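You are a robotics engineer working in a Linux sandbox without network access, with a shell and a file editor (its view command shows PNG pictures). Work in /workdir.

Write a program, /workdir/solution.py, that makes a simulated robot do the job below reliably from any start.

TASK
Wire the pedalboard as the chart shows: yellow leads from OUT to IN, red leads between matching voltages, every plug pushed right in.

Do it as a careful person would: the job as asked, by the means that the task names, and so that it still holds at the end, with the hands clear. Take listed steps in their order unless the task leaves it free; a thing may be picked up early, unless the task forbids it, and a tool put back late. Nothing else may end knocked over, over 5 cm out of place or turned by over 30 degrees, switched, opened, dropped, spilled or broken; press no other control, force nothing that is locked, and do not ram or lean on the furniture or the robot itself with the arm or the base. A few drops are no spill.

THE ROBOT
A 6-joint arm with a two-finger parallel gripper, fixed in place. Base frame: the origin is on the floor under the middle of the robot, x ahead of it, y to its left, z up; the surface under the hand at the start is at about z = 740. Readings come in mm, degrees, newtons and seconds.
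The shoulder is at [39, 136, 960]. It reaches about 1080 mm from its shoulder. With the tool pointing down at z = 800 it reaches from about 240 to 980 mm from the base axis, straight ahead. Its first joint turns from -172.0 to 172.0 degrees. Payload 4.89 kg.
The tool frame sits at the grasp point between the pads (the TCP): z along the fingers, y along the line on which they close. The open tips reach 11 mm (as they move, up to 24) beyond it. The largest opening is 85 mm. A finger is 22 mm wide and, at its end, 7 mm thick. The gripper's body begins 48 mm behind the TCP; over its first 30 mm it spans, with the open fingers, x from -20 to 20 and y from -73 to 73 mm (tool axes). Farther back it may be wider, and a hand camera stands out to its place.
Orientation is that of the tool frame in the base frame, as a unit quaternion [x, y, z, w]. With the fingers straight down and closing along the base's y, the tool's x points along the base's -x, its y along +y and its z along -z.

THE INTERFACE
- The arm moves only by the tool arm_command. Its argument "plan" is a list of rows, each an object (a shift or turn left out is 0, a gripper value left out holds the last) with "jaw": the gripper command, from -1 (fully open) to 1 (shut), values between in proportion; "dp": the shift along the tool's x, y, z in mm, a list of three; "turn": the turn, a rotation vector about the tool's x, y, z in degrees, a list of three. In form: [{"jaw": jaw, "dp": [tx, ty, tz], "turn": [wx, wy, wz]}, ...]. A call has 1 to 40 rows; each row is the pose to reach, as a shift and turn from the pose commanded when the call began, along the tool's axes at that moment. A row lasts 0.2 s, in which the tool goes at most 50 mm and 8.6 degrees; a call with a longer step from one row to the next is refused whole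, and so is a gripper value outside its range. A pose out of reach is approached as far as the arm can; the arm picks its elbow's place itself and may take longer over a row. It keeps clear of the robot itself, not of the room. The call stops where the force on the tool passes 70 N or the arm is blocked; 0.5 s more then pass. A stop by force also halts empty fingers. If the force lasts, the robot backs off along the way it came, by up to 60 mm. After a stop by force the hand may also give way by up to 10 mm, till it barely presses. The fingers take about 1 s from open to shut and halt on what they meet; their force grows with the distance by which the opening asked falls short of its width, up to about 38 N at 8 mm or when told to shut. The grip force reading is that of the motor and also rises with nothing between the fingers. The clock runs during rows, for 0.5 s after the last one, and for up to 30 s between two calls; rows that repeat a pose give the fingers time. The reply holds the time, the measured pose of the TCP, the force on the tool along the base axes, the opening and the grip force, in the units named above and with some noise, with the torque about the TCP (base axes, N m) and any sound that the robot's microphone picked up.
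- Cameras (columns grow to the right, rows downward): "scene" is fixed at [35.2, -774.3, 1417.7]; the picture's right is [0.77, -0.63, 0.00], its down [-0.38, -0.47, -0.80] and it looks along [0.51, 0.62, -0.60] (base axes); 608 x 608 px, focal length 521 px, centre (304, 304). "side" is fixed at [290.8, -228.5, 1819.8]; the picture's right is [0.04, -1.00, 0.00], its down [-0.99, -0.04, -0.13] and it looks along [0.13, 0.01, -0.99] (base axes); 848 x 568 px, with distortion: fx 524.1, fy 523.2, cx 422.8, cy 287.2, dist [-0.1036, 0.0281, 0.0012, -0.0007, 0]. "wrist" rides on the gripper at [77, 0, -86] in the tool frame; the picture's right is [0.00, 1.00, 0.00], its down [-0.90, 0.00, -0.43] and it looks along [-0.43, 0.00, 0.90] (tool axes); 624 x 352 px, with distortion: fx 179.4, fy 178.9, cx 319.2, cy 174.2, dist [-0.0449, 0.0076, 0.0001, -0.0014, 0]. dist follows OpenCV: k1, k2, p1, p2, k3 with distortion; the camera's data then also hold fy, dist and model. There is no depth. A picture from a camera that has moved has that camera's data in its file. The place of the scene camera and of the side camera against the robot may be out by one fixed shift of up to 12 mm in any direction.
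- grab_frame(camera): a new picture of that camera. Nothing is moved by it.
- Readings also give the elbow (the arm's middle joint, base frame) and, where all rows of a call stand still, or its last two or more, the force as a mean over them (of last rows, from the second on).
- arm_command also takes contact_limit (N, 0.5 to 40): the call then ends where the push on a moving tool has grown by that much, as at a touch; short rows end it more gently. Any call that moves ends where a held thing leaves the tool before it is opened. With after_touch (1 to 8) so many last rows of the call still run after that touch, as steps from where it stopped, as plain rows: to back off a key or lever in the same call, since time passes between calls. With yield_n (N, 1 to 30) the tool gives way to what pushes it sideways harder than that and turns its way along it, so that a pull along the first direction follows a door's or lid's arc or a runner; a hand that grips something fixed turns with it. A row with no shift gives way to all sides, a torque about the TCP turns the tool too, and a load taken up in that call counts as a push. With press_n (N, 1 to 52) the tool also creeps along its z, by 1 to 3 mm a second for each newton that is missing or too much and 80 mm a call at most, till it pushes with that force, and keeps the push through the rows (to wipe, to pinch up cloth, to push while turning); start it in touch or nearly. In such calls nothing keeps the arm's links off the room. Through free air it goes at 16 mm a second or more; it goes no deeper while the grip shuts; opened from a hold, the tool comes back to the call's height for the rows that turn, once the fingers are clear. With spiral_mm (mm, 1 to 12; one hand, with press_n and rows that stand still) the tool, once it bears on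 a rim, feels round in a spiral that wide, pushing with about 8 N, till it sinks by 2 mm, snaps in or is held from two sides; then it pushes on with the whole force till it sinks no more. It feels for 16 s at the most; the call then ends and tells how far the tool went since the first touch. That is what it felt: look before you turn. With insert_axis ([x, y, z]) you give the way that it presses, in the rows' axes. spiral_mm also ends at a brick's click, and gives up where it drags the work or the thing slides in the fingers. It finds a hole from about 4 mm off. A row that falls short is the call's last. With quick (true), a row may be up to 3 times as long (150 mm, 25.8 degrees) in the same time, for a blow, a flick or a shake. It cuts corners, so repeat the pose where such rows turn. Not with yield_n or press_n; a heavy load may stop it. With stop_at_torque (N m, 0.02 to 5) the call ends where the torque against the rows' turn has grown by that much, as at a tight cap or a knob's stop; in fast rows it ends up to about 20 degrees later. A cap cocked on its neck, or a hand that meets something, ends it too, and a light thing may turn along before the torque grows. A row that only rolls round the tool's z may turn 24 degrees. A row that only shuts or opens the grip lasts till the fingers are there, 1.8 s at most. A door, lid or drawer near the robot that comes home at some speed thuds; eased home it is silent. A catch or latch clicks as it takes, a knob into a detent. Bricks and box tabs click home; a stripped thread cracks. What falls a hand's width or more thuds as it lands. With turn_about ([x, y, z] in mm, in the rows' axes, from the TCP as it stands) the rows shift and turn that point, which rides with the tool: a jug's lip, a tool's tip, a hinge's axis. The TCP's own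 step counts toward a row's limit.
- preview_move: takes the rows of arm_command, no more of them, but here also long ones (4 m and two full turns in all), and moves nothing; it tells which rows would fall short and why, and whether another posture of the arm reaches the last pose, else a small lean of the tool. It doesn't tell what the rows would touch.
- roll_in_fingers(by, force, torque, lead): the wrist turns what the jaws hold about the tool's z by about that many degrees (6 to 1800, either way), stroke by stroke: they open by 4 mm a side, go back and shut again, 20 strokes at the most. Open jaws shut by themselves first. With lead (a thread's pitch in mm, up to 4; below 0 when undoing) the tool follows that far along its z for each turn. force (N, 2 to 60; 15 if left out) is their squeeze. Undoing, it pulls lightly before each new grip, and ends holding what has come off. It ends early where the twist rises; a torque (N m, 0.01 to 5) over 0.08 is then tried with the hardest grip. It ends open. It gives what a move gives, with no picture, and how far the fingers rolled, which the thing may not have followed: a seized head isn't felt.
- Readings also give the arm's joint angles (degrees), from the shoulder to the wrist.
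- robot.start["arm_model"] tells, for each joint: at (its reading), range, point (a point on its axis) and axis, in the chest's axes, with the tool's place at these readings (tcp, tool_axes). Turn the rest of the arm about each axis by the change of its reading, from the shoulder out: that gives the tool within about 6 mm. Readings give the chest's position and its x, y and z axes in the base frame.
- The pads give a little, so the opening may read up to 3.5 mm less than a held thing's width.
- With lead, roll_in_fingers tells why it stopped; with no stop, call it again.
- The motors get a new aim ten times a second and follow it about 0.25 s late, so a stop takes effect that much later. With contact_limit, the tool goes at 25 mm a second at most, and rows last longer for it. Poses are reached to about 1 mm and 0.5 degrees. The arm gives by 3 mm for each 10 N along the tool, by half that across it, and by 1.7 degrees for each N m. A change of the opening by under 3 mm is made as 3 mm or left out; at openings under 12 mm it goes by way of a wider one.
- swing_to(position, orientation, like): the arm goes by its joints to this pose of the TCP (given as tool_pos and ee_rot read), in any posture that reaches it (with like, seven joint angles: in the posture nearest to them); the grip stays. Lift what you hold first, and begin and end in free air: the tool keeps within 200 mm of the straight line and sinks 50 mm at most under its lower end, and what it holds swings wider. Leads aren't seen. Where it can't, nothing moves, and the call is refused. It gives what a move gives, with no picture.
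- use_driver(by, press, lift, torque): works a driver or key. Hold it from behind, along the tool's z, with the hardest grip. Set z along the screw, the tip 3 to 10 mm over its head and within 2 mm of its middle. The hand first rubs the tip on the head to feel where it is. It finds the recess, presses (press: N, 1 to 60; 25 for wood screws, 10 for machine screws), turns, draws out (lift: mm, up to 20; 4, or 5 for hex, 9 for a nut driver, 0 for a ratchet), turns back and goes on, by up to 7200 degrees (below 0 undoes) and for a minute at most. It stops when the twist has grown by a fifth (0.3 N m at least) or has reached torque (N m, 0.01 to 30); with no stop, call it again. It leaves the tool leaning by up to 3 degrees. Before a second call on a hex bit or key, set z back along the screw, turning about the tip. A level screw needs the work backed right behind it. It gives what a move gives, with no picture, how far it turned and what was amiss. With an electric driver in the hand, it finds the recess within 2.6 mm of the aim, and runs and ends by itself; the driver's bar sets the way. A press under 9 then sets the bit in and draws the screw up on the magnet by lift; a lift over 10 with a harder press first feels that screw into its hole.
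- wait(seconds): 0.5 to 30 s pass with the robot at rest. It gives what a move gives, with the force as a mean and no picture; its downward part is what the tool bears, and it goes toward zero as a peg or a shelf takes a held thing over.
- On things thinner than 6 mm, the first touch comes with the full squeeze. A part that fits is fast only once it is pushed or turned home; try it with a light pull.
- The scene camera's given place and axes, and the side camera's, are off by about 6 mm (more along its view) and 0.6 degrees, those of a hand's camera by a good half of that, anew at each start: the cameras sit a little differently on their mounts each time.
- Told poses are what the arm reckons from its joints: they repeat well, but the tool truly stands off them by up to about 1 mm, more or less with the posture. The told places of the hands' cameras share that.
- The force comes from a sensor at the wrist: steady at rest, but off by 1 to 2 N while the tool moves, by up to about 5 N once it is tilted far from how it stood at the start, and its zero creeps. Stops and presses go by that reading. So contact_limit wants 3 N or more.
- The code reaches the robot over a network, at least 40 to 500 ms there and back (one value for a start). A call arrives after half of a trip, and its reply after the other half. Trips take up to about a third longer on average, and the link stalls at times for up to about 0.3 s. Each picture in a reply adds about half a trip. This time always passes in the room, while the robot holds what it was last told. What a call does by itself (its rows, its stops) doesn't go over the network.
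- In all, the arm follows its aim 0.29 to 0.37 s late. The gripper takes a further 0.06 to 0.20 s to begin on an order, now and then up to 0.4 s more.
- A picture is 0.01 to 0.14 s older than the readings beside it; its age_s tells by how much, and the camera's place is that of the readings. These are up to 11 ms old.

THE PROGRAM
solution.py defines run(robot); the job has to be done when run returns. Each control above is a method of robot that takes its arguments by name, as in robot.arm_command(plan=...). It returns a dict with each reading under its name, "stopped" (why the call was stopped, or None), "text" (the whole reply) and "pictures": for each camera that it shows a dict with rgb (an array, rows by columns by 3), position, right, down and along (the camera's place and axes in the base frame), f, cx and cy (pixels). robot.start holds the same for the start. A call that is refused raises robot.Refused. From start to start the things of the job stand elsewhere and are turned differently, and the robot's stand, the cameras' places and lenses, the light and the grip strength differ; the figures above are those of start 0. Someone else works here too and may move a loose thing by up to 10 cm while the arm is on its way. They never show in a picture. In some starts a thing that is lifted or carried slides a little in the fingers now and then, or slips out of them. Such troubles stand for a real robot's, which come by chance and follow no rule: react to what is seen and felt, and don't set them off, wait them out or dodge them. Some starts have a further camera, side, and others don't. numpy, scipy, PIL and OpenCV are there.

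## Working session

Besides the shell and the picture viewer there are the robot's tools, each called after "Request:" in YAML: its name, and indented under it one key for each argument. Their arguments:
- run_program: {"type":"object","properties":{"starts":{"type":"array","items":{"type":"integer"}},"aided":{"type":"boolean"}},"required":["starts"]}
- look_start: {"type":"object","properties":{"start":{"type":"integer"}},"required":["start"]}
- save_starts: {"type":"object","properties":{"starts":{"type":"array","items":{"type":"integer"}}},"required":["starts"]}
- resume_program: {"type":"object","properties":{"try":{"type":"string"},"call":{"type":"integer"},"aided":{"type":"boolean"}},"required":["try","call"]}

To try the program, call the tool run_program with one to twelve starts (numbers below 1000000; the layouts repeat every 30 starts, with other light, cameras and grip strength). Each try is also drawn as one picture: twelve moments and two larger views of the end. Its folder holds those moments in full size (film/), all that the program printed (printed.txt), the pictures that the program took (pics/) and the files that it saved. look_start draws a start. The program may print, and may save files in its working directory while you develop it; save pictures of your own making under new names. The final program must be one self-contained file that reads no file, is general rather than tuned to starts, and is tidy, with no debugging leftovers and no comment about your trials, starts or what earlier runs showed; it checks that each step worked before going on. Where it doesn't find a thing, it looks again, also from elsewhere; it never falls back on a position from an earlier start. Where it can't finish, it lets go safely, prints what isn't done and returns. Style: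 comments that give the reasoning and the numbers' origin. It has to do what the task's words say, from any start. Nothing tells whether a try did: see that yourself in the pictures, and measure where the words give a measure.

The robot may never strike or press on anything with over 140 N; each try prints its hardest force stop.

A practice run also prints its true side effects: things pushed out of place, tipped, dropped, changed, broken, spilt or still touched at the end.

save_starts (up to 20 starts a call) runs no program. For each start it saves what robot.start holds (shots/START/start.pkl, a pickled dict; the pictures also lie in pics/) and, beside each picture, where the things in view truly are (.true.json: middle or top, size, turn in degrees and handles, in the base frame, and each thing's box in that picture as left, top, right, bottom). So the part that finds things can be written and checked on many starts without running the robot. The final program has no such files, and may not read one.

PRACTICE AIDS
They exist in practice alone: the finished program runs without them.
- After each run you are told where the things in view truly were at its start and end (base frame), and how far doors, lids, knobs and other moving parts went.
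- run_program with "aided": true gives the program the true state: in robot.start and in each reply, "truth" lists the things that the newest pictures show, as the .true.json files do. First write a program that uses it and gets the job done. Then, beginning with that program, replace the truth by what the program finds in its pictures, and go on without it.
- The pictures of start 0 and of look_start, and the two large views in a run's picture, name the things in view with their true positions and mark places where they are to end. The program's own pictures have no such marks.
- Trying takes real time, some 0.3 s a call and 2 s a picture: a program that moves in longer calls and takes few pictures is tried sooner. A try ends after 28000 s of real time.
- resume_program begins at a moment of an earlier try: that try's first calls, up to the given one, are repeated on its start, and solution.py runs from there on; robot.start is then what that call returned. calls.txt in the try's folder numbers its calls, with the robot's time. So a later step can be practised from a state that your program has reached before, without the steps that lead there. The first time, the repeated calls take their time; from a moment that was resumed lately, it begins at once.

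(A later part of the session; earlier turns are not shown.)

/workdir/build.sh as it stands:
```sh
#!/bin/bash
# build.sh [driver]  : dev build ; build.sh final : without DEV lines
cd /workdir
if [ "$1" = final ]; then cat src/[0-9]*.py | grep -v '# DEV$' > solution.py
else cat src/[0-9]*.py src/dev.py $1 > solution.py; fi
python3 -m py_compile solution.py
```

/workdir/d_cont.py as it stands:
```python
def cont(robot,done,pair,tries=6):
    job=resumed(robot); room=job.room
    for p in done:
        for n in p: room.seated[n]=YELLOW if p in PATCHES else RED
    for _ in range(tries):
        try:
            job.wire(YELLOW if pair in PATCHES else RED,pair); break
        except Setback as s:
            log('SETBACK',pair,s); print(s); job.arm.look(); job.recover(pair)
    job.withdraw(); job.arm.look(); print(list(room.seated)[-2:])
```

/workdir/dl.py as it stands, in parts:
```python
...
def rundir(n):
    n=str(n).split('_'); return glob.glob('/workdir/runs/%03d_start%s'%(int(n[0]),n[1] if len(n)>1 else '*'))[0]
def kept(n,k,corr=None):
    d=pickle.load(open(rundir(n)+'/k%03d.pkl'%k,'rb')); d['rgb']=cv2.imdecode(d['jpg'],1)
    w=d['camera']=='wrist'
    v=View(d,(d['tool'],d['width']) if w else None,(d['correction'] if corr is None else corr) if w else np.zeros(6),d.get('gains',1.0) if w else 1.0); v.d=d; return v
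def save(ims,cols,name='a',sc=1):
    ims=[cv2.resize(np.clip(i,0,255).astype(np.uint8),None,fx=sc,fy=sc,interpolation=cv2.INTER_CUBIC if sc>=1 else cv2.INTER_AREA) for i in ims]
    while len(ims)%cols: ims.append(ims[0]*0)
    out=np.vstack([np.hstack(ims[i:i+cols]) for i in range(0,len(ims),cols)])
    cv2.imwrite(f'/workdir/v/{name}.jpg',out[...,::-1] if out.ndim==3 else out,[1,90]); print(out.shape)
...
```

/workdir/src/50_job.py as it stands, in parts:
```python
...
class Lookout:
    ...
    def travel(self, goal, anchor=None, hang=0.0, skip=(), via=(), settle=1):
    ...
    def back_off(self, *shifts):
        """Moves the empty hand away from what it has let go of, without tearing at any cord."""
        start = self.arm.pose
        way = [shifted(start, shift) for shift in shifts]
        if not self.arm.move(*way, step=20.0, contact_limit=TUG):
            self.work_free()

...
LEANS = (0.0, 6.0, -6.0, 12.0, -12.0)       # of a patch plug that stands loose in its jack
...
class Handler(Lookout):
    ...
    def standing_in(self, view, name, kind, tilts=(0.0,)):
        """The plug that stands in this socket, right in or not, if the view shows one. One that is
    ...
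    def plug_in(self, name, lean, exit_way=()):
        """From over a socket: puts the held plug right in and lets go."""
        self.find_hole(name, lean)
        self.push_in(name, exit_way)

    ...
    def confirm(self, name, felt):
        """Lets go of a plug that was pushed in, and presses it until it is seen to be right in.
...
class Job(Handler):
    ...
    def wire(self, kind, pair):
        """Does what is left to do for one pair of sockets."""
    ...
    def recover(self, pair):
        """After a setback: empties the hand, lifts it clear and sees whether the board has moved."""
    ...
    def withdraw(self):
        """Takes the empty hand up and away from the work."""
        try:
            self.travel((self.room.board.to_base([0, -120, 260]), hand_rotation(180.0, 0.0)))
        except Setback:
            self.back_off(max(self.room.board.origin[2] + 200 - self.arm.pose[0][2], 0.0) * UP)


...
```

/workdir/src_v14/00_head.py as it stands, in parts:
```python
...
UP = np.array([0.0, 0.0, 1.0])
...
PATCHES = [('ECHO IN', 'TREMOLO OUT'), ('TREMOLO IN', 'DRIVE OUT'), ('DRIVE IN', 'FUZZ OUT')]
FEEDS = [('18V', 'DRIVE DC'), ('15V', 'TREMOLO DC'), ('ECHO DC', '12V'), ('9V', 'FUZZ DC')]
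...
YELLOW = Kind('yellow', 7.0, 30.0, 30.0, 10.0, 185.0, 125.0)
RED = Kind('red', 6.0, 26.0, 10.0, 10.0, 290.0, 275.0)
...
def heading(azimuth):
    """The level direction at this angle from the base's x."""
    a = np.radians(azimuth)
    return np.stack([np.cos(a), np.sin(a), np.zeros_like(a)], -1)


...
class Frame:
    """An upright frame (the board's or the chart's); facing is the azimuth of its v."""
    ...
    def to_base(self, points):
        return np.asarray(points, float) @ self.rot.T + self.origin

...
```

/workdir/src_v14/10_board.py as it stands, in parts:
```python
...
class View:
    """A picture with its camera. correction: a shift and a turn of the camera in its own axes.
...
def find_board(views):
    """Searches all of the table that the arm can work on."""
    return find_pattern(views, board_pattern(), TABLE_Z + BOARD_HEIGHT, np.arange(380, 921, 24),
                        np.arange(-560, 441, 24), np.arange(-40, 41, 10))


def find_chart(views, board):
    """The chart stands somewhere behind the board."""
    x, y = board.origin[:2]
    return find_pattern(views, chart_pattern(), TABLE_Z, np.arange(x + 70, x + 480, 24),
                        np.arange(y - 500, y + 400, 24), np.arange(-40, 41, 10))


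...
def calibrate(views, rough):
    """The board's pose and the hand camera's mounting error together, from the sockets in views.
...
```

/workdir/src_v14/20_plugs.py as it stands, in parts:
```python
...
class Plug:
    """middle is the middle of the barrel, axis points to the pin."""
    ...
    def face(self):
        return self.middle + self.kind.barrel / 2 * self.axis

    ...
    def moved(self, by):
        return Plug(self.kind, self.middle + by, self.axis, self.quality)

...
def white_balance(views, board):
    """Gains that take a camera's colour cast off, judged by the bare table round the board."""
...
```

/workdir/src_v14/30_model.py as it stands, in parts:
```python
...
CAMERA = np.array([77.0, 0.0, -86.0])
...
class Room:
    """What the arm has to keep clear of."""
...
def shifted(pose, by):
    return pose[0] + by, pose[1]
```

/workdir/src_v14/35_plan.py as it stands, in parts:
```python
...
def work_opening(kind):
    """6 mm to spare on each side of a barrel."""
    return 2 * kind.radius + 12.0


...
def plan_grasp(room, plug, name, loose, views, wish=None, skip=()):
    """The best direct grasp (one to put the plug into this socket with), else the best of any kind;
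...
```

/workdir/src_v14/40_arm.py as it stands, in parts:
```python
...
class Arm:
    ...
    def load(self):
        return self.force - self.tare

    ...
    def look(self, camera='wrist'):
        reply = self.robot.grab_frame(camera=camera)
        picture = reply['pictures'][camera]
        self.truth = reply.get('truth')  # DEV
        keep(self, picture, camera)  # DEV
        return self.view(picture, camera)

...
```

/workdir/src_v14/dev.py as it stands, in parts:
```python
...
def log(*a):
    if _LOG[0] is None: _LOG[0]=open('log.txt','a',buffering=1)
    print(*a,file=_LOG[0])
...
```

View /workdir/v_fp.png

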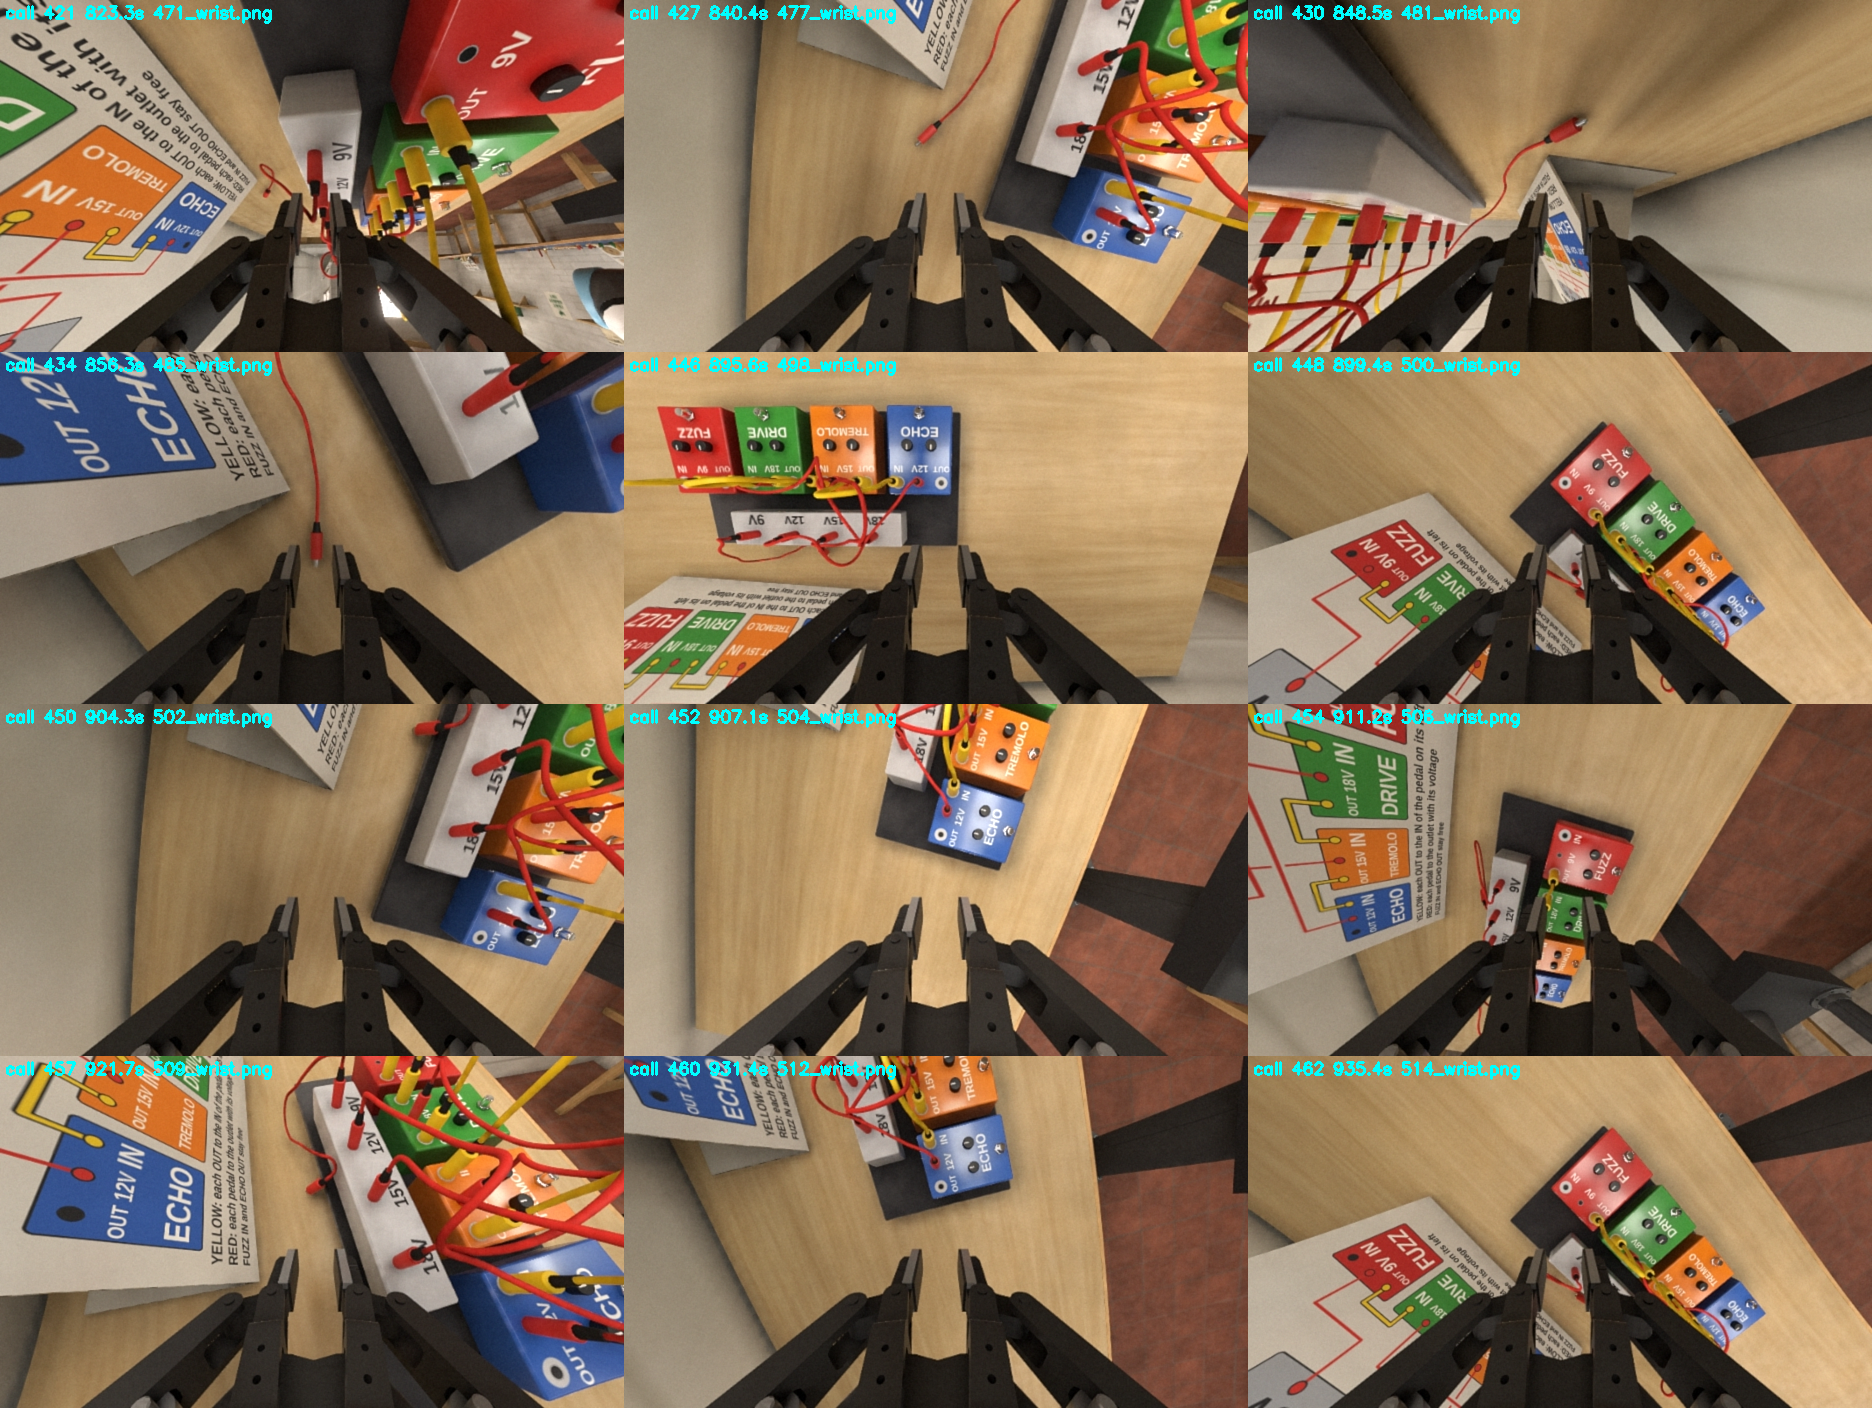

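```bash
cd /workdir; cat dl.py; cat src/dev.py; cat runs/050_start1362/pics/481_wrist.json; ls runs/050_start1362/pics | head -20; ls d_*.py; tail -12 runs/050_start1353/calls.txt
```

```text
import glob,pickle,sys
exec(''.join(open(f).read() for f in sorted(glob.glob('/workdir/src/[0-9]*.py'))))
def log(*a): print(*a)
def rundir(n):
    n=str(n).split('_'); return glob.glob('/workdir/runs/%03d_start%s'%(int(n[0]),n[1] if len(n)>1 else '*'))[0]
def kept(n,k,corr=None):
    d=pickle.load(open(rundir(n)+'/k%03d.pkl'%k,'rb')); d['rgb']=cv2.imdecode(d['jpg'],1)
    w=d['camera']=='wrist'
    v=View(d,(d['tool'],d['width']) if w else None,(d['correction'] if corr is None else corr) if w else np.zeros(6),d.get('gains',1.0) if w else 1.0); v.d=d; return v
def save(ims,cols,name='a',sc=1):
    ims=[cv2.resize(np.clip(i,0,255).astype(np.uint8),None,fx=sc,fy=sc,interpolation=cv2.INTER_CUBIC if sc>=1 else cv2.INTER_AREA) for i in ims]
    while len(ims)%cols: ims.append(ims[0]*0)
    out=np.vstack([np.hstack(ims[i:i+cols]) for i in range(0,len(ims),cols)])
    cv2.imwrite(f'/workdir/v/{name}.jpg',out[...,::-1] if out.ndim==3 else out,[1,90]); print(out.shape)
def show(room,p):
    m=room.board.to_local(p.middle); a=p.axis@room.board.rot
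    return '(%.0f %.0f %.1f az%.0f el%.0f q%.2f)'%(*m,np.degrees(np.arctan2(-a[0],a[1]))%360,np.degrees(np.arcsin(a[2])),p.quality)
import re
def room_of(n,seated=()):
    t=open(rundir(n)+'/log.txt').read(); m=re.search(r'CAL \[(.*?)\] (\S+)',t)
    B=pickle.load(open('/workdir/boards.pkl','rb')); s=int(str(n).split('_')[1])%30
    room=Room(Frame([float(x) for x in m[1].split()],float(m[2])),Frame(*B[s][2:]))
    for nm in seated: room.seated[nm]=YELLOW if any(nm in p for p in PATCHES) else RED
    return room
def upto(nm):
    a=[x for p in PATCHES+FEEDS for x in p]; return a[:a.index(nm)]
def plug_at(room,kind,u,v,z,az,el=0):
    return Plug(kind,room.board.to_base([u,v,z]),heading(room.board.facing+az)*np.cos(np.radians(el))+np.sin(np.radians(el))*UP)
def why(room,start,goal,opening=24.,load=None):
    for nm,p in (('start',start),('goal',goal)):
        po=Posture(*p); print(' ',nm,room.board.to_local(p[0]).round(),p[0].round(),hand_angles(*p).round(),'span %.0f roll %.0f pan %.0f'%(po.span,po.roll,po.pan),np.round(room.clearance(*p,opening),0))
    r=plan_route(room,start,goal,opening,load); print('  route',r and len(r))
def job_at(room,pose,opening=24.):
    class A: pass
    j=Job.__new__(Job); j.room=room; j.arm=A(); j.arm.opening=opening; j.arm.pose=pose; j.arm.resync=lambda:None; j.arm.look=lambda:None; j.held=None; j.loose=[]; j.scans=[]
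    j.move=lambda *a,**k:None
    j.slow=0
    def follow(p,r,**o):
        j.slow+=len(p)*bool(o); j.arm.pose=(p[-1],r[-1]); return True
    j.arm.follow=follow; j.arm.width=13.; j.put=None
    return j
true_miss=lambda *a:''
import pickle as _pk, time as _tm
_KEPT=[0]; _T=[_tm.time(),_tm.process_time()]
_LOG=[None]
def log(*a):
    if _LOG[0] is None: _LOG[0]=open('log.txt','a',buffering=1)
    print(*a,file=_LOG[0])
_STD=('time','tool_pos','ee_rot','ft_force','torque','gripper_width','gripper_force','joint angles','elbow','chest position','chest axes',"joints allow a turn about the tool's z of",'mean force')
def trace(arm,n,options):
    L=arm.reading; extra=[l[:150] for l in L['text'].split('\n') if l.split(':')[0] not in _STD+('stops so far',)]
    o={k:(np.round(v,2).tolist() if not isinstance(v,bool) else v) for k,v in options.items() if k!='insert_axis'}
    now=[_tm.time(),_tm.process_time()]
    log('   t%.0f (%.1f/%.1f) %dr'%(L['time'],now[0]-_T[0],now[1]-_T[1],n),o or '','p',L['tool_pos'],'F',arm.force.round(1).tolist(),'w',L['gripper_width'],'e%.1f/%.2f'%(np.linalg.norm(arm.measured[0]-arm.pose[0]),np.degrees(Rotation.from_matrix(arm.measured[1].T@arm.pose[1]).magnitude())),extra or '')
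    _T[:]=now
def keep(arm,picture,camera):
    _KEPT[0]+=1
    d={k:v for k,v in picture.items() if k!='rgb'}
    d['jpg']=cv2.imencode('.png',picture['rgb'])[1]
    d.update(camera=camera,correction=arm.correction,gains=arm.gains,tool=arm.measured,width=arm.width,time=arm.reading['time'],truth=getattr(arm,'truth',None))
    _pk.dump(d,open('k%03d.pkl'%_KEPT[0],'wb')); log('   k%03d'%_KEPT[0],camera)

def show(room,p):
    m=room.board.to_local(p.middle); a=p.axis@room.board.rot
    return '(%.0f %.0f %.1f az%.0f el%.0f q%.2f)'%(*m,np.degrees(np.arctan2(-a[0],a[1]))%360,np.degrees(np.arcsin(a[2])),p.quality)

def _true(job,p):
    T=[t for t in (getattr(job.arm,'truth',None) or []) if t['name'].startswith(p.kind.colour) and t['name'].endswith('plug')]
    c=p.middle+p.axis*(10 if p.kind is YELLOW else 0)
    T=[t for t in T if np.linalg.norm(t['centre']-c)<25]
    return (min(T,key=lambda t:np.linalg.norm(t['centre']-c)),c) if T else (None,c)
def in_hand(job):
    t,c=_true(job,job.held.to_base(job.arm.measured)); r=job.arm.measured[1]
    return '' if t is None else 'true: out %.1f up %.1f tilt %d'%((t['centre']-c)@unit(r[:,0]*(1,1,0)),(t['centre']-c)[2],t['tilt'])
def true_miss(job,p):
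    t,c=_true(job,p)
    return '' if t is None else 'err %s at %s tilt %d'%(((c-t['centre'])@job.room.board.rot).round(1),job.room.board.to_local(t['centre']).round(),t['tilt'])
{"position": [880.3, 39.6, 826.6], "right": [0.9658, 0.2594, 0.0011], "down": [0.0863, -0.3254, 0.9416], "along": [0.2446, -0.9093, -0.3366], "f": 179.4, "cx": 319.2, "cy": 174.2, "fy": 178.9, "dist": [-0.0449, 0.0076, 0.0001, -0.0014, 0], "model": "radial", "age_s": 0.045}000_scene.json
000_scene.png
000_side.json
000_side.png
000_wrist.json
000_wrist.png
002_wrist.json
002_wrist.png
005_wrist.json
005_wrist.png
007_wrist.json
007_wrist.png
010_wrist.json
010_wrist.png
012_wrist.json
012_wrist.png
015_wrist.json
015_wrist.png
017_wrist.json
017_wrist.png
d_body.py
d_cont.py
d_force.py
d_hop.py
d_lay.py
d_none.py
d_res.py
d_roll.py
d_seat.py
d_survey.py
d_x.py
474 1036.9 s arm_command
475 1039.6 s arm_command
476 1039.7 s grab_frame
477 1042.7 s arm_command
478 1045.9 s arm_command
479 1048.6 s arm_command
480 1048.7 s grab_frame
481 1051.7 s arm_command
482 1056.2 s arm_command
483 1056.3 s grab_frame
484 1062.2 s arm_command
485 1063.6 s arm_command
```

```bash
cd /workdir && cat > mkres2.py <<'EOF'
# mkres2.py RUN_START : prelude for resumed drivers, from a final-build run's pictures
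exec(open('/workdir/dl.py').read())
import json,os
r=sys.argv[1]; s=int(r.split('_')[1])%30
def pic(path,corr=np.zeros(6),gains=1.0,opening=85.):
    d=json.load(open(path[:-4]+'.json')); d['rgb']=cv2.imread(path)[...,::-1]
    cam=np.stack([d['right'],d['down'],d['along']],1)
    inTool=np.array([[0,1,0],[-.902,0,-.431],[-.431,0,.902]]).T
    rot=Rotation.from_matrix(cam@inTool.T).as_matrix()
    return View(d,((np.array(d['position'])-rot@CAMERA,rot),opening),corr,gains)
o,f,co,cf=pickle.load(open('boards.pkl','rb'))[s]
P=[p for p in sorted(glob.glob(rundir(r)+'/pics/*_wrist.png')) if not os.path.basename(p).startswith('000')]
V=[pic(p) for p in P[:4]]; b,corr,n,e=calibrate(V,Frame(o,f)); g=white_balance(V,b)
S=[]
for p in glob.glob(rundir(r)+'/pics/000_*.png'):
    if 'wrist' in p: S.append(pic(p))
    else:
        d=json.load(open(p[:-4]+'.json')); d['rgb']=cv2.imread(p)[...,::-1]; S.append(View(d))
ch=find_chart(S,find_board(S)[0])[0]
print(f'''
# {n} {e}
def resumed(robot):
    job=Job(robot); job.room=Room(Frame({b.origin.tolist()},{b.facing}),Frame({ch.origin.tolist()},{ch.facing}))
    job.arm.correction=np.array({corr.tolist()}); job.arm.gains=np.array({g.tolist()},np.float32)
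    job.arm.opening=0.0 if job.arm.width<16 else job.arm.width
    return job
''')
EOF
python3 mkres2.py 50_1353 > r_1353.py; python3 mkres2.py 50_1362 > r_1362.py; cat r_1353.py r_1362.py
cat r_1353.py > d_x.py; cat >> d_x.py <<'EOF'
def run(robot):
    job=resumed(robot); room,arm=job.room,job.arm
    for p in PATCHES+FEEDS:
        for n in p: room.seated[n]=YELLOW if p in PATCHES else RED
    def tz():
        print([(t['name'][:6],np.round(t['centre'],2).tolist()) for t in arm.truth if t['name']=='yellow patch plug'])
    name='FUZZ OUT'; skip=(name,)
    arm.opening=work_opening(YELLOW)
    plug=room.plug_in(name,YELLOW).moved(0.75*YELLOW.pin*UP)
    grasp=plan_grasp(room,plug,name,[],[],room.board.facing+180.0,skip)
    job.travel(shifted(grasp.pose,grasp.approach),skip=skip)
    st=job.standing_in(arm.look(),name,YELLOW,LEANS); tz()
    print('height',st and st.face[2]-room.board.origin[2])
    room.seated.pop(name); arm.snapped=False
    print(job.confirm(name,st)[0],'snap heard',arm.snapped); arm.look(); tz()
    job.back_off(grasp.approach); job.withdraw(); arm.look(); tz()
EOF
./build.sh d_x.py
```

```text
# 53 0.09667316583158936
def resumed(robot):
    job=Job(robot); job.room=Room(Frame([760.1166922984743, -106.65058791680072, 805.0835903800571],0.35516101553534846),Frame([924.6666666666667, -355.99999999999994, 740.0],10.0))
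    job.arm.correction=np.array([1.957368150317671, -1.847126458677748, -2.6744285966953987, -0.21559888101077504, -0.05514290889010667, 0.15850237762059705]); job.arm.gains=np.array([0.9185882210731506, 1.0, 1.125952959060669],np.float32)
    job.arm.opening=0.0 if job.arm.width<16 else job.arm.width
    return job


# 54 0.08543176171312439
def resumed(robot):
    job=Job(robot); job.room=Room(Frame([702.5592374385878, -206.41433849928228, 805.0646786782457],-0.7658214393546924),Frame([898.0, -350.66666666666663, 740.0],-3.3333333333333335))
    job.arm.correction=np.array([2.430462911486677, 0.22941334505217215, 0.9268392351594169, -0.23354884882840038, 0.11323852930486165, 0.25400658667339293]); job.arm.gains=np.array([0.9382628202438354, 1.0, 1.0556198358535767],np.float32)
    job.arm.opening=0.0 if job.arm.width<16 else job.arm.width
    return job
```

Request:
resume_program:
  try: "050_start1353"
  call: 485
  aided: true

```text
start 1353: the program ran to its end; ended at 1108 s after 26 calls; force stops 0; side effects: none; picture: runs/051_start1353/film.png
truly, at the start (base frame, mm): yellow patch lead middle [592.0, -375.0, 744.0]; yellow patch plug middle [563.0, -297.0, 747.0], turned 25.0 degrees; yellow patch plug middle [605.0, -293.0, 747.0], turned 169.0 degrees; yellow patch lead middle [702.0, -498.0, 744.0]; yellow patch plug middle [685.0, -417.0, 747.0], turned 17.0 degrees; yellow patch plug middle [727.0, -419.0, 747.0], turned 160.0 degrees; yellow patch lead middle [819.0, -516.0, 744.0]; yellow patch plug middle [788.0, -439.0, 747.0], turned 27.0 degrees; yellow patch plug middle [830.0, -433.0, 747.0], turned 170.0 degrees; red power lead middle [566.0, 233.0, 742.0]; red power plug middle [515.0, 151.0, 746.0], turned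 -7.0 degrees; red power plug middle [555.0, 137.0, 746.0], turned 147.0 degrees; red power lead middle [662.0, 301.0, 742.0]; red power plug middle [619.0, 215.0, 746.0], turned -5.0 degrees; red power plug middle [660.0, 205.0, 746.0], turned 156.0 degrees; red power lead middle [717.0, 284.0, 742.0]
truly, at the end (base frame, mm): yellow patch lead middle [741.0, -14.0, 859.0]; yellow patch plug middle [760.0, -23.0, 811.0], turned -6.0 degrees; yellow patch plug middle [760.0, 22.0, 811.0], turned -10.0 degrees; yellow patch lead middle [764.0, -105.0, 891.0]; yellow patch plug middle [760.0, -129.0, 811.0], turned 10.0 degrees; yellow patch plug middle [760.0, -83.0, 811.0], turned 6.0 degrees; yellow patch lead middle [762.0, -213.0, 889.0]; yellow patch plug middle [760.0, -234.0, 811.0], turned -8.0 degrees; yellow patch plug middle [760.0, -189.0, 811.0], turned -13.0 degrees; red power lead middle [788.0, -184.0, 850.0]; red power plug middle [761.0, -264.0, 819.0], turned 171.0 degrees; red power plug middle [837.0, -196.0, 819.0], turned -100.0 degrees; red power lead middle [816.0, -35.0, 869.0]; red power plug middle [837.0, -136.0, 819.0], turned -129.0 degrees; red power plug middle [760.0, 52.0, 819.0], turned -175.0 degrees; red power lead middle [795.0, -10.0, 858.0]
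[('yellow', [760.0, -23.0, 811.0]), ('yellow', [760.0, 22.0, 811.0]), ('yellow', [760.0, -129.0, 811.0]), ('yellow', [760.0, -83.0, 811.0]), ('yellow', [760.0, -234.0, 813.0]), ('yellow', [760.0, -189.0, 811.0])]
height 2.125
True snap heard False
[('yellow', [760.0, -23.0, 811.0]), ('yellow', [760.0, 22.0, 811.0]), ('yellow', [760.0, -129.0, 811.0]), ('yellow', [760.0, -83.0, 811.0]), ('yellow', [760.0, -234.0, 811.0]), ('yellow', [760.0, -189.0, 811.0])]
[('yellow', [760.0, -23.0, 811.0]), ('yellow', [760.0, 22.0, 811.0]), ('yellow', [760.0, -129.0, 811.0]), ('yellow', [760.0, -83.0, 811.0]), ('yellow', [760.0, -234.0, 811.0]), ('yellow', [760.0, -189.0, 811.0])]
```

```bash
cd /workdir && cat r_1362.py d_cont.py > d_x.py; cat >> d_x.py <<'EOF'
def run(robot):
    job=resumed(robot); room,arm=job.room,job.arm
    for p in PATCHES+FEEDS:
        for n in p: room.seated[n]=YELLOW if p in PATCHES else RED
    del room.seated['FUZZ DC']
    job.free_ends['9V']=Plug(RED,room.board.to_base([-130,165,-59.5]),heading(room.board.facing+70))
    pair=('9V','FUZZ DC')
    for _ in range(2):
        try:
            job.wire(RED,pair); break
        except Setback as s:
            log('SETBACK',pair,s); print(s); job.arm.look(); job.arm.look('scene'); job.recover(pair)
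    job.withdraw(); job.arm.look(); print(list(room.seated)[-2:])
EOF
./build.sh d_x.py
```

```text
(no output)
```

Request:
resume_program:
  try: "050_start1362"
  call: 424

```text
start 1362: the program ran to its end; ended at 930 s after 38 calls; force stops 0; side effects: none; picture: runs/052_start1362/film.png
truly, at the start (base frame, mm): yellow patch lead middle [537.0, -463.0, 744.0]; yellow patch plug middle [507.0, -386.0, 747.0], turned 26.0 degrees; yellow patch plug middle [549.0, -381.0, 747.0], turned 169.0 degrees; yellow patch lead middle [661.0, -593.0, 744.0]; yellow patch plug middle [618.0, -522.0, 747.0], turned 36.0 degrees; yellow patch plug middle [659.0, -510.0, 747.0], turned 179.0 degrees; yellow patch lead middle [763.0, -575.0, 744.0]; yellow patch plug middle [772.0, -492.0, 747.0], turned -1.0 degrees; yellow patch plug middle [811.0, -508.0, 747.0], turned 142.0 degrees; red power lead middle [508.0, 100.0, 742.0]; red power plug middle [500.0, 4.0, 746.0], turned 20.0 degrees; red power plug middle [541.0, 10.0, 746.0], turned 168.0 degrees; red power lead middle [605.0, 161.0, 745.0]; red power plug middle [555.0, 82.0, 746.0], turned 163.0 degrees; red power plug middle [596.0, 63.0, 746.0], turned 165.0 degrees; red power lead middle [632.0, 156.0, 743.0]
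truly, at the end (base frame, mm): yellow patch lead middle [713.0, -100.0, 891.0]; yellow patch plug middle [705.0, -123.0, 811.0], turned 12.0 degrees; yellow patch plug middle [705.0, -78.0, 811.0], turned 4.0 degrees; yellow patch lead middle [707.0, -310.0, 891.0]; yellow patch plug middle [702.0, -334.0, 811.0], turned 2.0 degrees; yellow patch plug middle [702.0, -289.0, 811.0], turned 1.0 degrees; yellow patch lead middle [707.0, -205.0, 891.0]; yellow patch plug middle [703.0, -229.0, 811.0], turned 15.0 degrees; yellow patch plug middle [704.0, -183.0, 811.0], turned 8.0 degrees; red power lead middle [812.0, -302.0, 804.0]; red power plug middle [824.0, -245.0, 757.0], turned 66.0 degrees; red power plug middle [778.0, -297.0, 820.0], turned -103.0 degrees; red power lead middle [762.0, -135.0, 868.0]; red power plug middle [780.0, -237.0, 819.0], turned -131.0 degrees; red power plug middle [705.0, -48.0, 819.0], turned -172.0 degrees; red power lead middle [741.0, -123.0, 887.0]
a move ended early (stopped in row 14: the force on the tool changed by as much as was asked; the commanded pose now lies on the row's line, as far along as the tool got)
there was no room to take the plug
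['12V', '9V']
```

```bash
cd /workdir && cut -c1-260 runs/052_start1362/log.txt | head -60; cat ks.py | head -30
```

```text
   t837 (1691.8/1.2) 8r  p [869.7, -13.5, 881.3] F [0.4, 0.4, 0.4] w 23.7 e1.1/0.11 
   k001 wrist
SCAN red -130 165 ['(-128 209 -59.5 az58 el0 q1.03)']
   t844 (7.3/0.7) 27r  p [910.4, -72.1, 821.2] F [0.7, -0.2, 1.1] w 23.7 e0.7/0.13 
   k002 wrist
FIT 2 (-127 209 -60.7 az61 el2 q0.92)
   t848 (4.3/0.6) 13r  p [912.6, -74.2, 869.6] F [-0.4, 0.4, 1.0] w 23.7 e0.4/0.16 
   t850 (1.5/0.0) 6r {'contact_limit': 12.0} p [914.1, -75.5, 834.5] F [0.2, 0.8, 0.3] w 23.7 e0.3/0.30 
   t852 (1.5/0.0) 5r  p [914.9, -76.7, 811.1] F [0.8, 0.3, 0.2] w 23.7 e0.5/0.21 
   k003 wrist
FIT 3 (-128 209 -60.5 az59 el1 q0.95)
GRASP 6.2 [239.  18.  -0.] 108.0 False 
   t853 (1.6/0.2) 2r  p [915.9, -76.7, 782.2] F [0.3, 0.5, 0.0] w 23.7 e0.8/0.25 
   t855 (1.0/0.0) 4r {'contact_limit': 8.0} p [915.7, -76.6, 766.9] F [0.5, 0.7, 0.3] w 23.7 e0.5/0.25 
   t856 (2.7/0.0) 2r  p [915.7, -76.6, 767.0] F [0.4, 0.7, 0.4] w 11.6 e0.6/0.25 
   t860 (10.2/1.4) 2r {'contact_limit': 7.0} p [915.7, -76.9, 796.6] F [0.4, 0.4, -0.5] w 11.6 e0.2/0.25 
   t863 (11.4/0.0) 3r {'contact_limit': 7.0} p [916.0, -77.0, 855.5] F [0.5, 0.5, -0.2] w 11.6 e0.6/0.25 
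   t874 (53.4/0.0) 25r {'contact_limit': 7.0} p [800.4, -292.7, 856.0] F [0.9, 0.8, 0.5] w 12.0 e0.0/0.00 ["stopped in row 14: the force on the tool changed by as much as was asked; the commanded pose now lies on the row's line, as far along as the tool got"]
SETBACK ('9V', 'FUZZ DC') a move ended early (stopped in row 14: the force on the tool changed by as much as was asked; the commanded pose now lies on the row's line, as far along as the tool got)
   k004 wrist
   k005 scene
   t876 (10.4/0.0) 2r  p [801.0, -291.3, 855.4] F [1.8, 2.8, -0.4] w 26.0 e1.6/0.16 
   t878 (11.5/0.0) 3r {'contact_limit': 7.0} p [806.9, -295.0, 909.7] F [-0.3, 1.5, -0.3] w 25.6 e1.2/0.11 
   t880 (0.9/0.0) 3r  p [806.9, -295.0, 909.6] F [-0.3, 1.4, -0.5] w 25.6 e1.2/0.11 
RESYNC [-0.2  1.2 -0.2]
   t888 (6.0/0.3) 11r {'contact_limit': 12.0} p [787.1, -143.6, 993.6] F [-0.4, -0.4, 1.3] w 25.6 e1.0/0.50 
   t892 (2.5/0.0) 14r  p [769.8, -18.8, 962.1] F [-0.2, 1.3, -0.1] w 25.6 e1.3/0.24 
   k006 wrist
   t895 (3.4/0.3) 13r  p [748.2, -348.6, 961.8] F [0.5, 0.5, 0.0] w 25.6 e1.7/0.07 
   k007 wrist
BOARD AT [0.  0.3 0. ] 0.0 3 [ 2.7 -6.9  0. ]
   t900 (4.3/0.7) 17r  p [895.1, -18.8, 881.4] F [0.5, 0.3, 0.2] w 25.6 e1.6/0.35 
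   k008 wrist
SCAN red -128 209 ['(45 121 -59.5 az11 el0 q0.92)']
   t904 (3.4/0.5) 12r  p [844.2, -232.9, 966.4] F [-0.6, 0.9, 0.6] w 25.6 e0.8/0.38 
   t911 (4.6/0.0) 5r {'contact_limit': 12.0} p [844.1, -232.8, 816.3] F [-0.6, 0.7, 0.9] w 25.6 e0.6/0.37 
   k009 wrist
FIT 2 (39 121 -52.1 az305 el-48 q0.77)
SETBACK ('9V', 'FUZZ DC') there was no room to take the plug
   k010 wrist
   k011 scene
   t920 (8.2/0.5) 4r {'contact_limit': 12.0} p [844.7, -232.6, 991.6] F [-0.9, 0.5, 0.4] w 25.6 e0.7/0.37 
   t923 (2.1/0.0) 13r  p [751.1, 28.2, 961.8] F [0.6, 1.0, -0.1] w 25.6 e0.5/0.28 
   k012 wrist
   t927 (3.2/0.3) 14r  p [748.1, -348.1, 961.9] F [0.7, 0.5, 0.0] w 25.6 e1.6/0.28 
   k013 wrist
BOARD AT [ 0.3 -0.3  0. ] 0.04 3 [ 3.7 -6.4  0. ]
   t930 (3.1/0.5) 7r  p [581.8, -205.0, 1065.3] F [0.0, 0.5, 0.2] w 25.6 e0.8/0.26 
   k014 wrist
# ks.py RUN_START k,k,k cols scale [x0,y0,x1,y1] -> v/a.jpg
exec(open('/workdir/dl.py').read())
ims=[]
for part in sys.argv[1].split('+'):
    r,ks=part.split(':')
    for k in ks.split(','):
        im=kept(r,int(k)).rgb
        if len(sys.argv)>4:
            x0,y0,x1,y1=map(int,sys.argv[4].split(',')); im=im[y0:y1,x0:x1]
        im=np.ascontiguousarray(im); cv2.putText(im,r+':'+k,(2,12),0,0.4,(255,0,255),1); ims.append(im)
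save(ims,int(sys.argv[2]),'a',float(sys.argv[3]))
```

```bash
cd /workdir && python3 ks.py 52_1362:3,4,5,9 2 1.5 2>&1 | tail -1 || true; python3 - <<'EOF'
exec(open('/workdir/dl.py').read())
a=[kept('52_1362',k).rgb for k in (3,4,9,8)]
s=kept('52_1362',5).rgb[60:412,0:608]; s=np.pad(s,((0,0),(0,16),(0,0)))
save([a[0],a[1],s,a[2]],2,'a',1.5)
EOF
```

```text
ValueError: all the input array dimensions except for the concatenation axis must match exactly, but along dimension 0, the array at index 0 has size 912 and the array at index 1 has size 528
(1056, 1872, 3)
```

View /workdir/v/a.jpg

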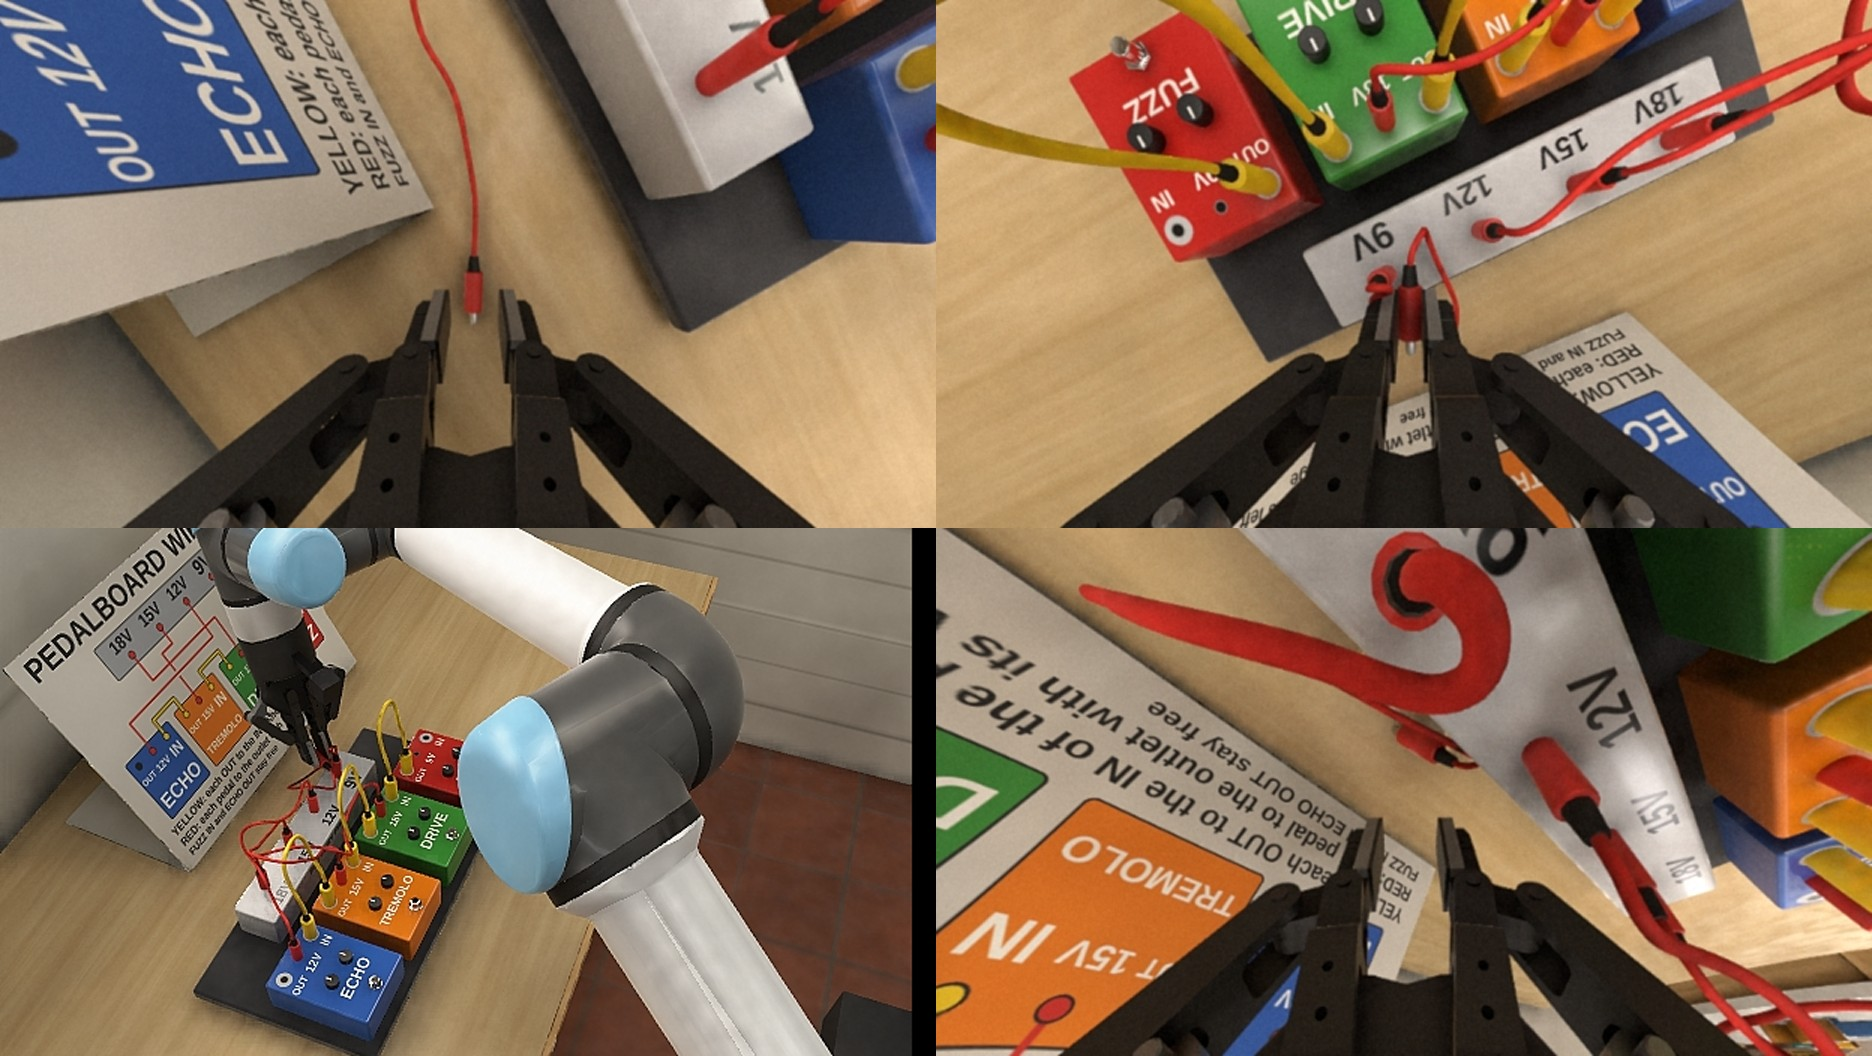

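```bash
cd /workdir && grep -n "skip\|(first,)\|(name,)" src/35_plan.py src/50_job.py | cut -c1-170 | grep -v "def \|, skip)" ; grep -n "def confirm" -A62 src/50_job.py; grep -n "STANDING\|CONFIRM\|SEATED" runs/049_start1310/log.txt | head -8
```

```text
src/35_plan.py:26:    free = room.clearance(positions, rots, opening, skip=skip)
src/35_plan.py:151:    free = room.clearance(positions, np.broadcast_to(rots, (3, *rots.shape)), 2 * held.kind.radius + 8, skip=(name,))
src/35_plan.py:293:                and min(room.distance(cord, skip=(first,)).min(), room.cord_distance(cord, (first,)).min()) > 6):
src/35_plan.py:332:                corners = plan_route(room, start, shifted(down, 25 * UP), 12.0, Load(held, anchor), (first,))
src/50_job.py:37:        corners = plan_route(self.room, start, goal, max(self.arm.opening, 12.0), load, skip, via)
src/50_job.py:311:            self.travel(shifted(grasp.pose, grasp.approach), skip=skip)
src/50_job.py:371:            self.travel(shifted(grasp.pose, grasp.approach), skip=skip)
src/50_job.py:566:        arm, room, skip = self.arm, self.room, (name,)
src/50_job.py:572:        self.travel(shifted(grasp.pose, grasp.approach), skip=skip)
src/50_job.py:766:        plug, direct = self.pick(*self.find_free_end(first, name), name, front, (name,))
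src/50_job.py:770:                             Load(self.held, room.plug_in(first, YELLOW).tail), (name,))
589:    def confirm(self, name, felt):
590-        """Lets go of a plug that was pushed in, and presses it until it is seen to be right in.
591-        Where a cord hides it, the place at which the fingers last felt it has to do. A cord in front
592-        of it can also make it look higher than it is, so after a press the lower of the two counts.
593-
594-        Returns whether it is right in, and the plug as it stands, if that is known.
595-        """
596-        arm, home = self.arm, self.room.plug_in(name, felt.kind)
597-        self.started.add(name)
598-        arm.grip(2 * home.kind.radius + 8)
599-        arm.resync()
600-        # With the pads beside the boot, the camera sees all of the barrel.
601-        beside_boot = (home.tail - 2 * UP - arm.pose[1] @ (PAD, 0, TIP), arm.pose[1])
602-        pressed = False
603-        for attempt in range(4):
604-            self.move(beside_boot, step=20.0, turn=5.0, settle=1)
605-            plug = self.standing_in(arm.look(), name, home.kind) or felt
606-            if pressed and felt.middle[2] < plug.middle[2]:
607-                plug = felt
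608-            # Without a snap it has to have borne the hardest push, and to be flush.
609-            most = PROUD if arm.snapped else PROUD / 2 if pressed else -np.inf
610-            if plug and (plug.middle - home.middle)[2] < most:
611-                self.started.remove(name)
612-                self.room.seated[name] = home.kind
613-                return True, plug
614-            if not plug or attempt == 3:
615-                return False, plug
616-            felt = self.press_home(plug)
617-            pressed = felt is not None
618-
619-    def press_home(self, plug):
620-        """Shut on the boot, the fingers bear on the barrel's shoulder, and can push with any force.
621-
622-        They lean just enough for the cord to pass the palm, with their lower corners on the axis,
623-        or farther on if the cord has tilted the plug out of their reach.
624-        Returns the plug as they leave it; None if they found no boot, or slid off it.
625-        """
626-        arm, opening, felt = self.arm, self.arm.opening, None
627-        lean, shoulder = hand_angles(*arm.pose)[0], plug.tail - plug.kind.boot * UP
628-        rot, corner = hand_rotation(lean, -20.0), (PAD - 1, 0, TIP)
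629-        for farther in (0.0, 2.5, 5.0):
630-            self.move((shoulder + 3 * UP + farther * heading(lean) - rot @ corner, rot), step=10.0, turn=5.0, settle=2)
631-            arm.tare, arm.snapped = arm.force, False
632-            arm.grip(0.0)
633-            log('PRESS', arm.width, farther)  # DEV
634-            if BOOT < arm.width < 10:       # on the boot, not on the cord or the barrel
635-                self.push_down(MOST_PUSH, 4.0)
636-            width = arm.width
637-            if BOOT < width < 10 or arm.snapped:
638-                felt = plug.moved((arm.measured[0] + rot @ corner - shoulder)[2] * UP)
639-                log('FELT', round(felt.face[2] - self.room.board.origin[2], 1))  # DEV
640-            arm.grip(opening)
641-            if felt or width > BOOT:
642-                break
643-        return felt
644-
645-
646-# ---------------------------------------------------------------------------------------------
647-# The job.
648-# ---------------------------------------------------------------------------------------------
649-ROUNDS, TRIES = 3, 6
650-PATIENCE = 3600.0       # s; the job takes a third of this
651-
42:STANDING ECHO IN 0 -21.375 -0.0 0.99 
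60:STANDING TREMOLO OUT 0 -10.875 -0.2 0.89 
79:STANDING TREMOLO OUT 0 -0.375 -3.1 0.72 
104:STANDING TREMOLO OUT 0 -0.125 -2.2 0.8 
108:STANDING ECHO IN 0 -20.875 -0.3 0.94 
129:STANDING ECHO IN 0 -0.375 0.7 0.93 
177:STANDING DRIVE OUT 0 -21.375 0.7 0.81 
201:STANDING TREMOLO IN 0 -0.125 -0.8 0.92 
```

```bash
cd /workdir && grep -n "snap" runs/049_start1310/log.txt | head -3 | cut -c1-200; awk '/heard.*snap/{c++} c==1' runs/049_start1310/log.txt | head -24 | cut -c1-190; cat t46.py | head -30; cat st.sh
```

```text
70:   t76 (2.7/0.0) 3r  p [597.8, -19.1, 866.1] F [-0.9, -0.7, 13.3] w 7.1 e6.6/0.31 ['heard: snap']
121:   t119 (1.8/0.0) 3r  p [576.0, 22.8, 836.7] F [-1.9, 0.3, 13.6] w 14.0 e5.0/0.40 ['heard: snap']
193:   t190 (2.3/0.0) 3r  p [590.4, -78.4, 836.9] F [-1.4, 0.8, 13.4] w 14.5 e5.2/0.85 ['heard: snap']
   t76 (2.7/0.0) 3r  p [597.8, -19.1, 866.1] F [-0.9, -0.7, 13.3] w 7.1 e6.6/0.31 ['heard: snap']
PUSH 9.8 [-0.5 -0.5 14.6] True
   t78 (2.9/0.0) 3r  p [597.7, -19.4, 865.2] F [-1.7, -0.3, 16.1] w 7.1 e7.8/0.31 
PUSH 10.7 [-1.2 -0.2 17.4] True
   t79 (2.3/0.0) 2r  p [597.3, -19.5, 865.2] F [1.2, -0.2, 3.4] w 7.1 e1.8/0.25 
FELT 3.5
   t81 (2.4/0.0) 2r  p [597.3, -19.5, 865.2] F [-0.6, -0.4, -0.1] w 22.1 e1.8/0.25 
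   t83 (1.3/0.0) 6r  p [588.5, -22.5, 868.9] F [-0.1, -1.1, -1.3] w 22.1 e0.5/0.19 
   k015 wrist
STANDING TREMOLO OUT 0 -0.375 -3.1 0.72 
   t85 (2.7/0.1) 7r  p [597.0, -18.7, 868.3] F [-0.8, -0.8, -1.4] w 22.1 e0.9/0.12 
   t87 (2.8/0.0) 2r  p [597.0, -18.7, 868.2] F [-0.7, -1.0, -1.2] w 6.4 e0.9/0.16 
PRESS 6.4 0.0
   t88 (2.8/0.0) 3r  p [597.1, -18.9, 868.2] F [-2.0, -0.3, 7.8] w 6.4 e4.1/0.16 
PUSH 0.0 [-1.2  0.5  9.2] False
   t90 (2.8/0.0) 3r  p [597.3, -19.1, 868.2] F [-3.0, 0.4, 17.2] w 6.4 e8.0/0.41 
PUSH 0.0 [-2.2  1.2 18.6] False
   t91 (2.8/0.0) 3r  p [597.1, -19.1, 868.2] F [-1.4, 2.1, 26.0] w 6.4 e12.0/0.59 
PUSH 0.0 [-0.5  2.9 27.4] False
   t92 (2.9/0.0) 3r  p [597.0, -19.0, 867.5] F [-4.8, 1.2, 34.4] w 6.4 e15.3/0.88 
PUSH 0.7 [-4.   2.  35.8] False
   t94 (2.9/0.0) 3r  p [596.9, -18.9, 863.8] F [-4.2, 0.5, 36.0] w 7.1 e15.6/0.88 
PUSH 4.4 [-3.4  1.3 37.4] False
   t95 (3.3/0.0) 3r  p [596.5, -18.8, 862.2] F [-4.2, -0.5, 41.8] w 7.6 e18.0/0.93 
import glob,re,sys
for d in sorted(sum([glob.glob('runs/%s_start*'%r) for r in sys.argv[1].split(',')],[])):
    L=open(d+'/log.txt').read().split('\n'); out=[]; cur=[]; press=False; rd=[]
    for i,l in enumerate(L):
        if l.startswith('INSPECT'): break
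        if l.startswith('PROBE'): cur=[]; press=False
        if l.startswith('PRESS'): press=True; cur=[]
        m=re.match(r'PUSH (\S+) \[\s*\S+\s+\S+\s+(\S+?)\s*\] (\w+)',l)
        if m: cur.append((float(m[1]),float(m[2]),m[3]=='True'))
        m=re.match(r'STANDING (\d+V|\w+ DC) 0 (\S+)',l)
        if m and cur and any(c[2] for c in cur):
            k=[c[2] for c in cur].index(True)
            prev=cur[k-1] if k else (0,0,0)
            out.append('%s:%s%d-%d(%.1f)'%(m[1][:3],'P' if press else 'g',prev[1],cur[k][1],-float(m[2]))); cur=[]
    print(d[5:8],d.split('start')[1],' '.join(out))
for d in runs/$1_*; do echo "${d#runs/} snaps $(grep -c 'heard.*snap' $d/log.txt) setb $(grep -c '^SETBACK' $d/log.txt) partner $(grep -c '^PARTNER' $d/log.txt) miss $(grep -c '^MISS' $d/log.txt) probes $(grep -c '^PROBE' $d/log.txt) press $(grep -c '^PRESS' $d/log.txt) put $(grep -c '^PUT' $d/log.txt) leant $(grep -o 'leant on something, up to [0-9]*' $d/log.txt | awk '{print $NF}' | sort -n | tail -1)"; done
```

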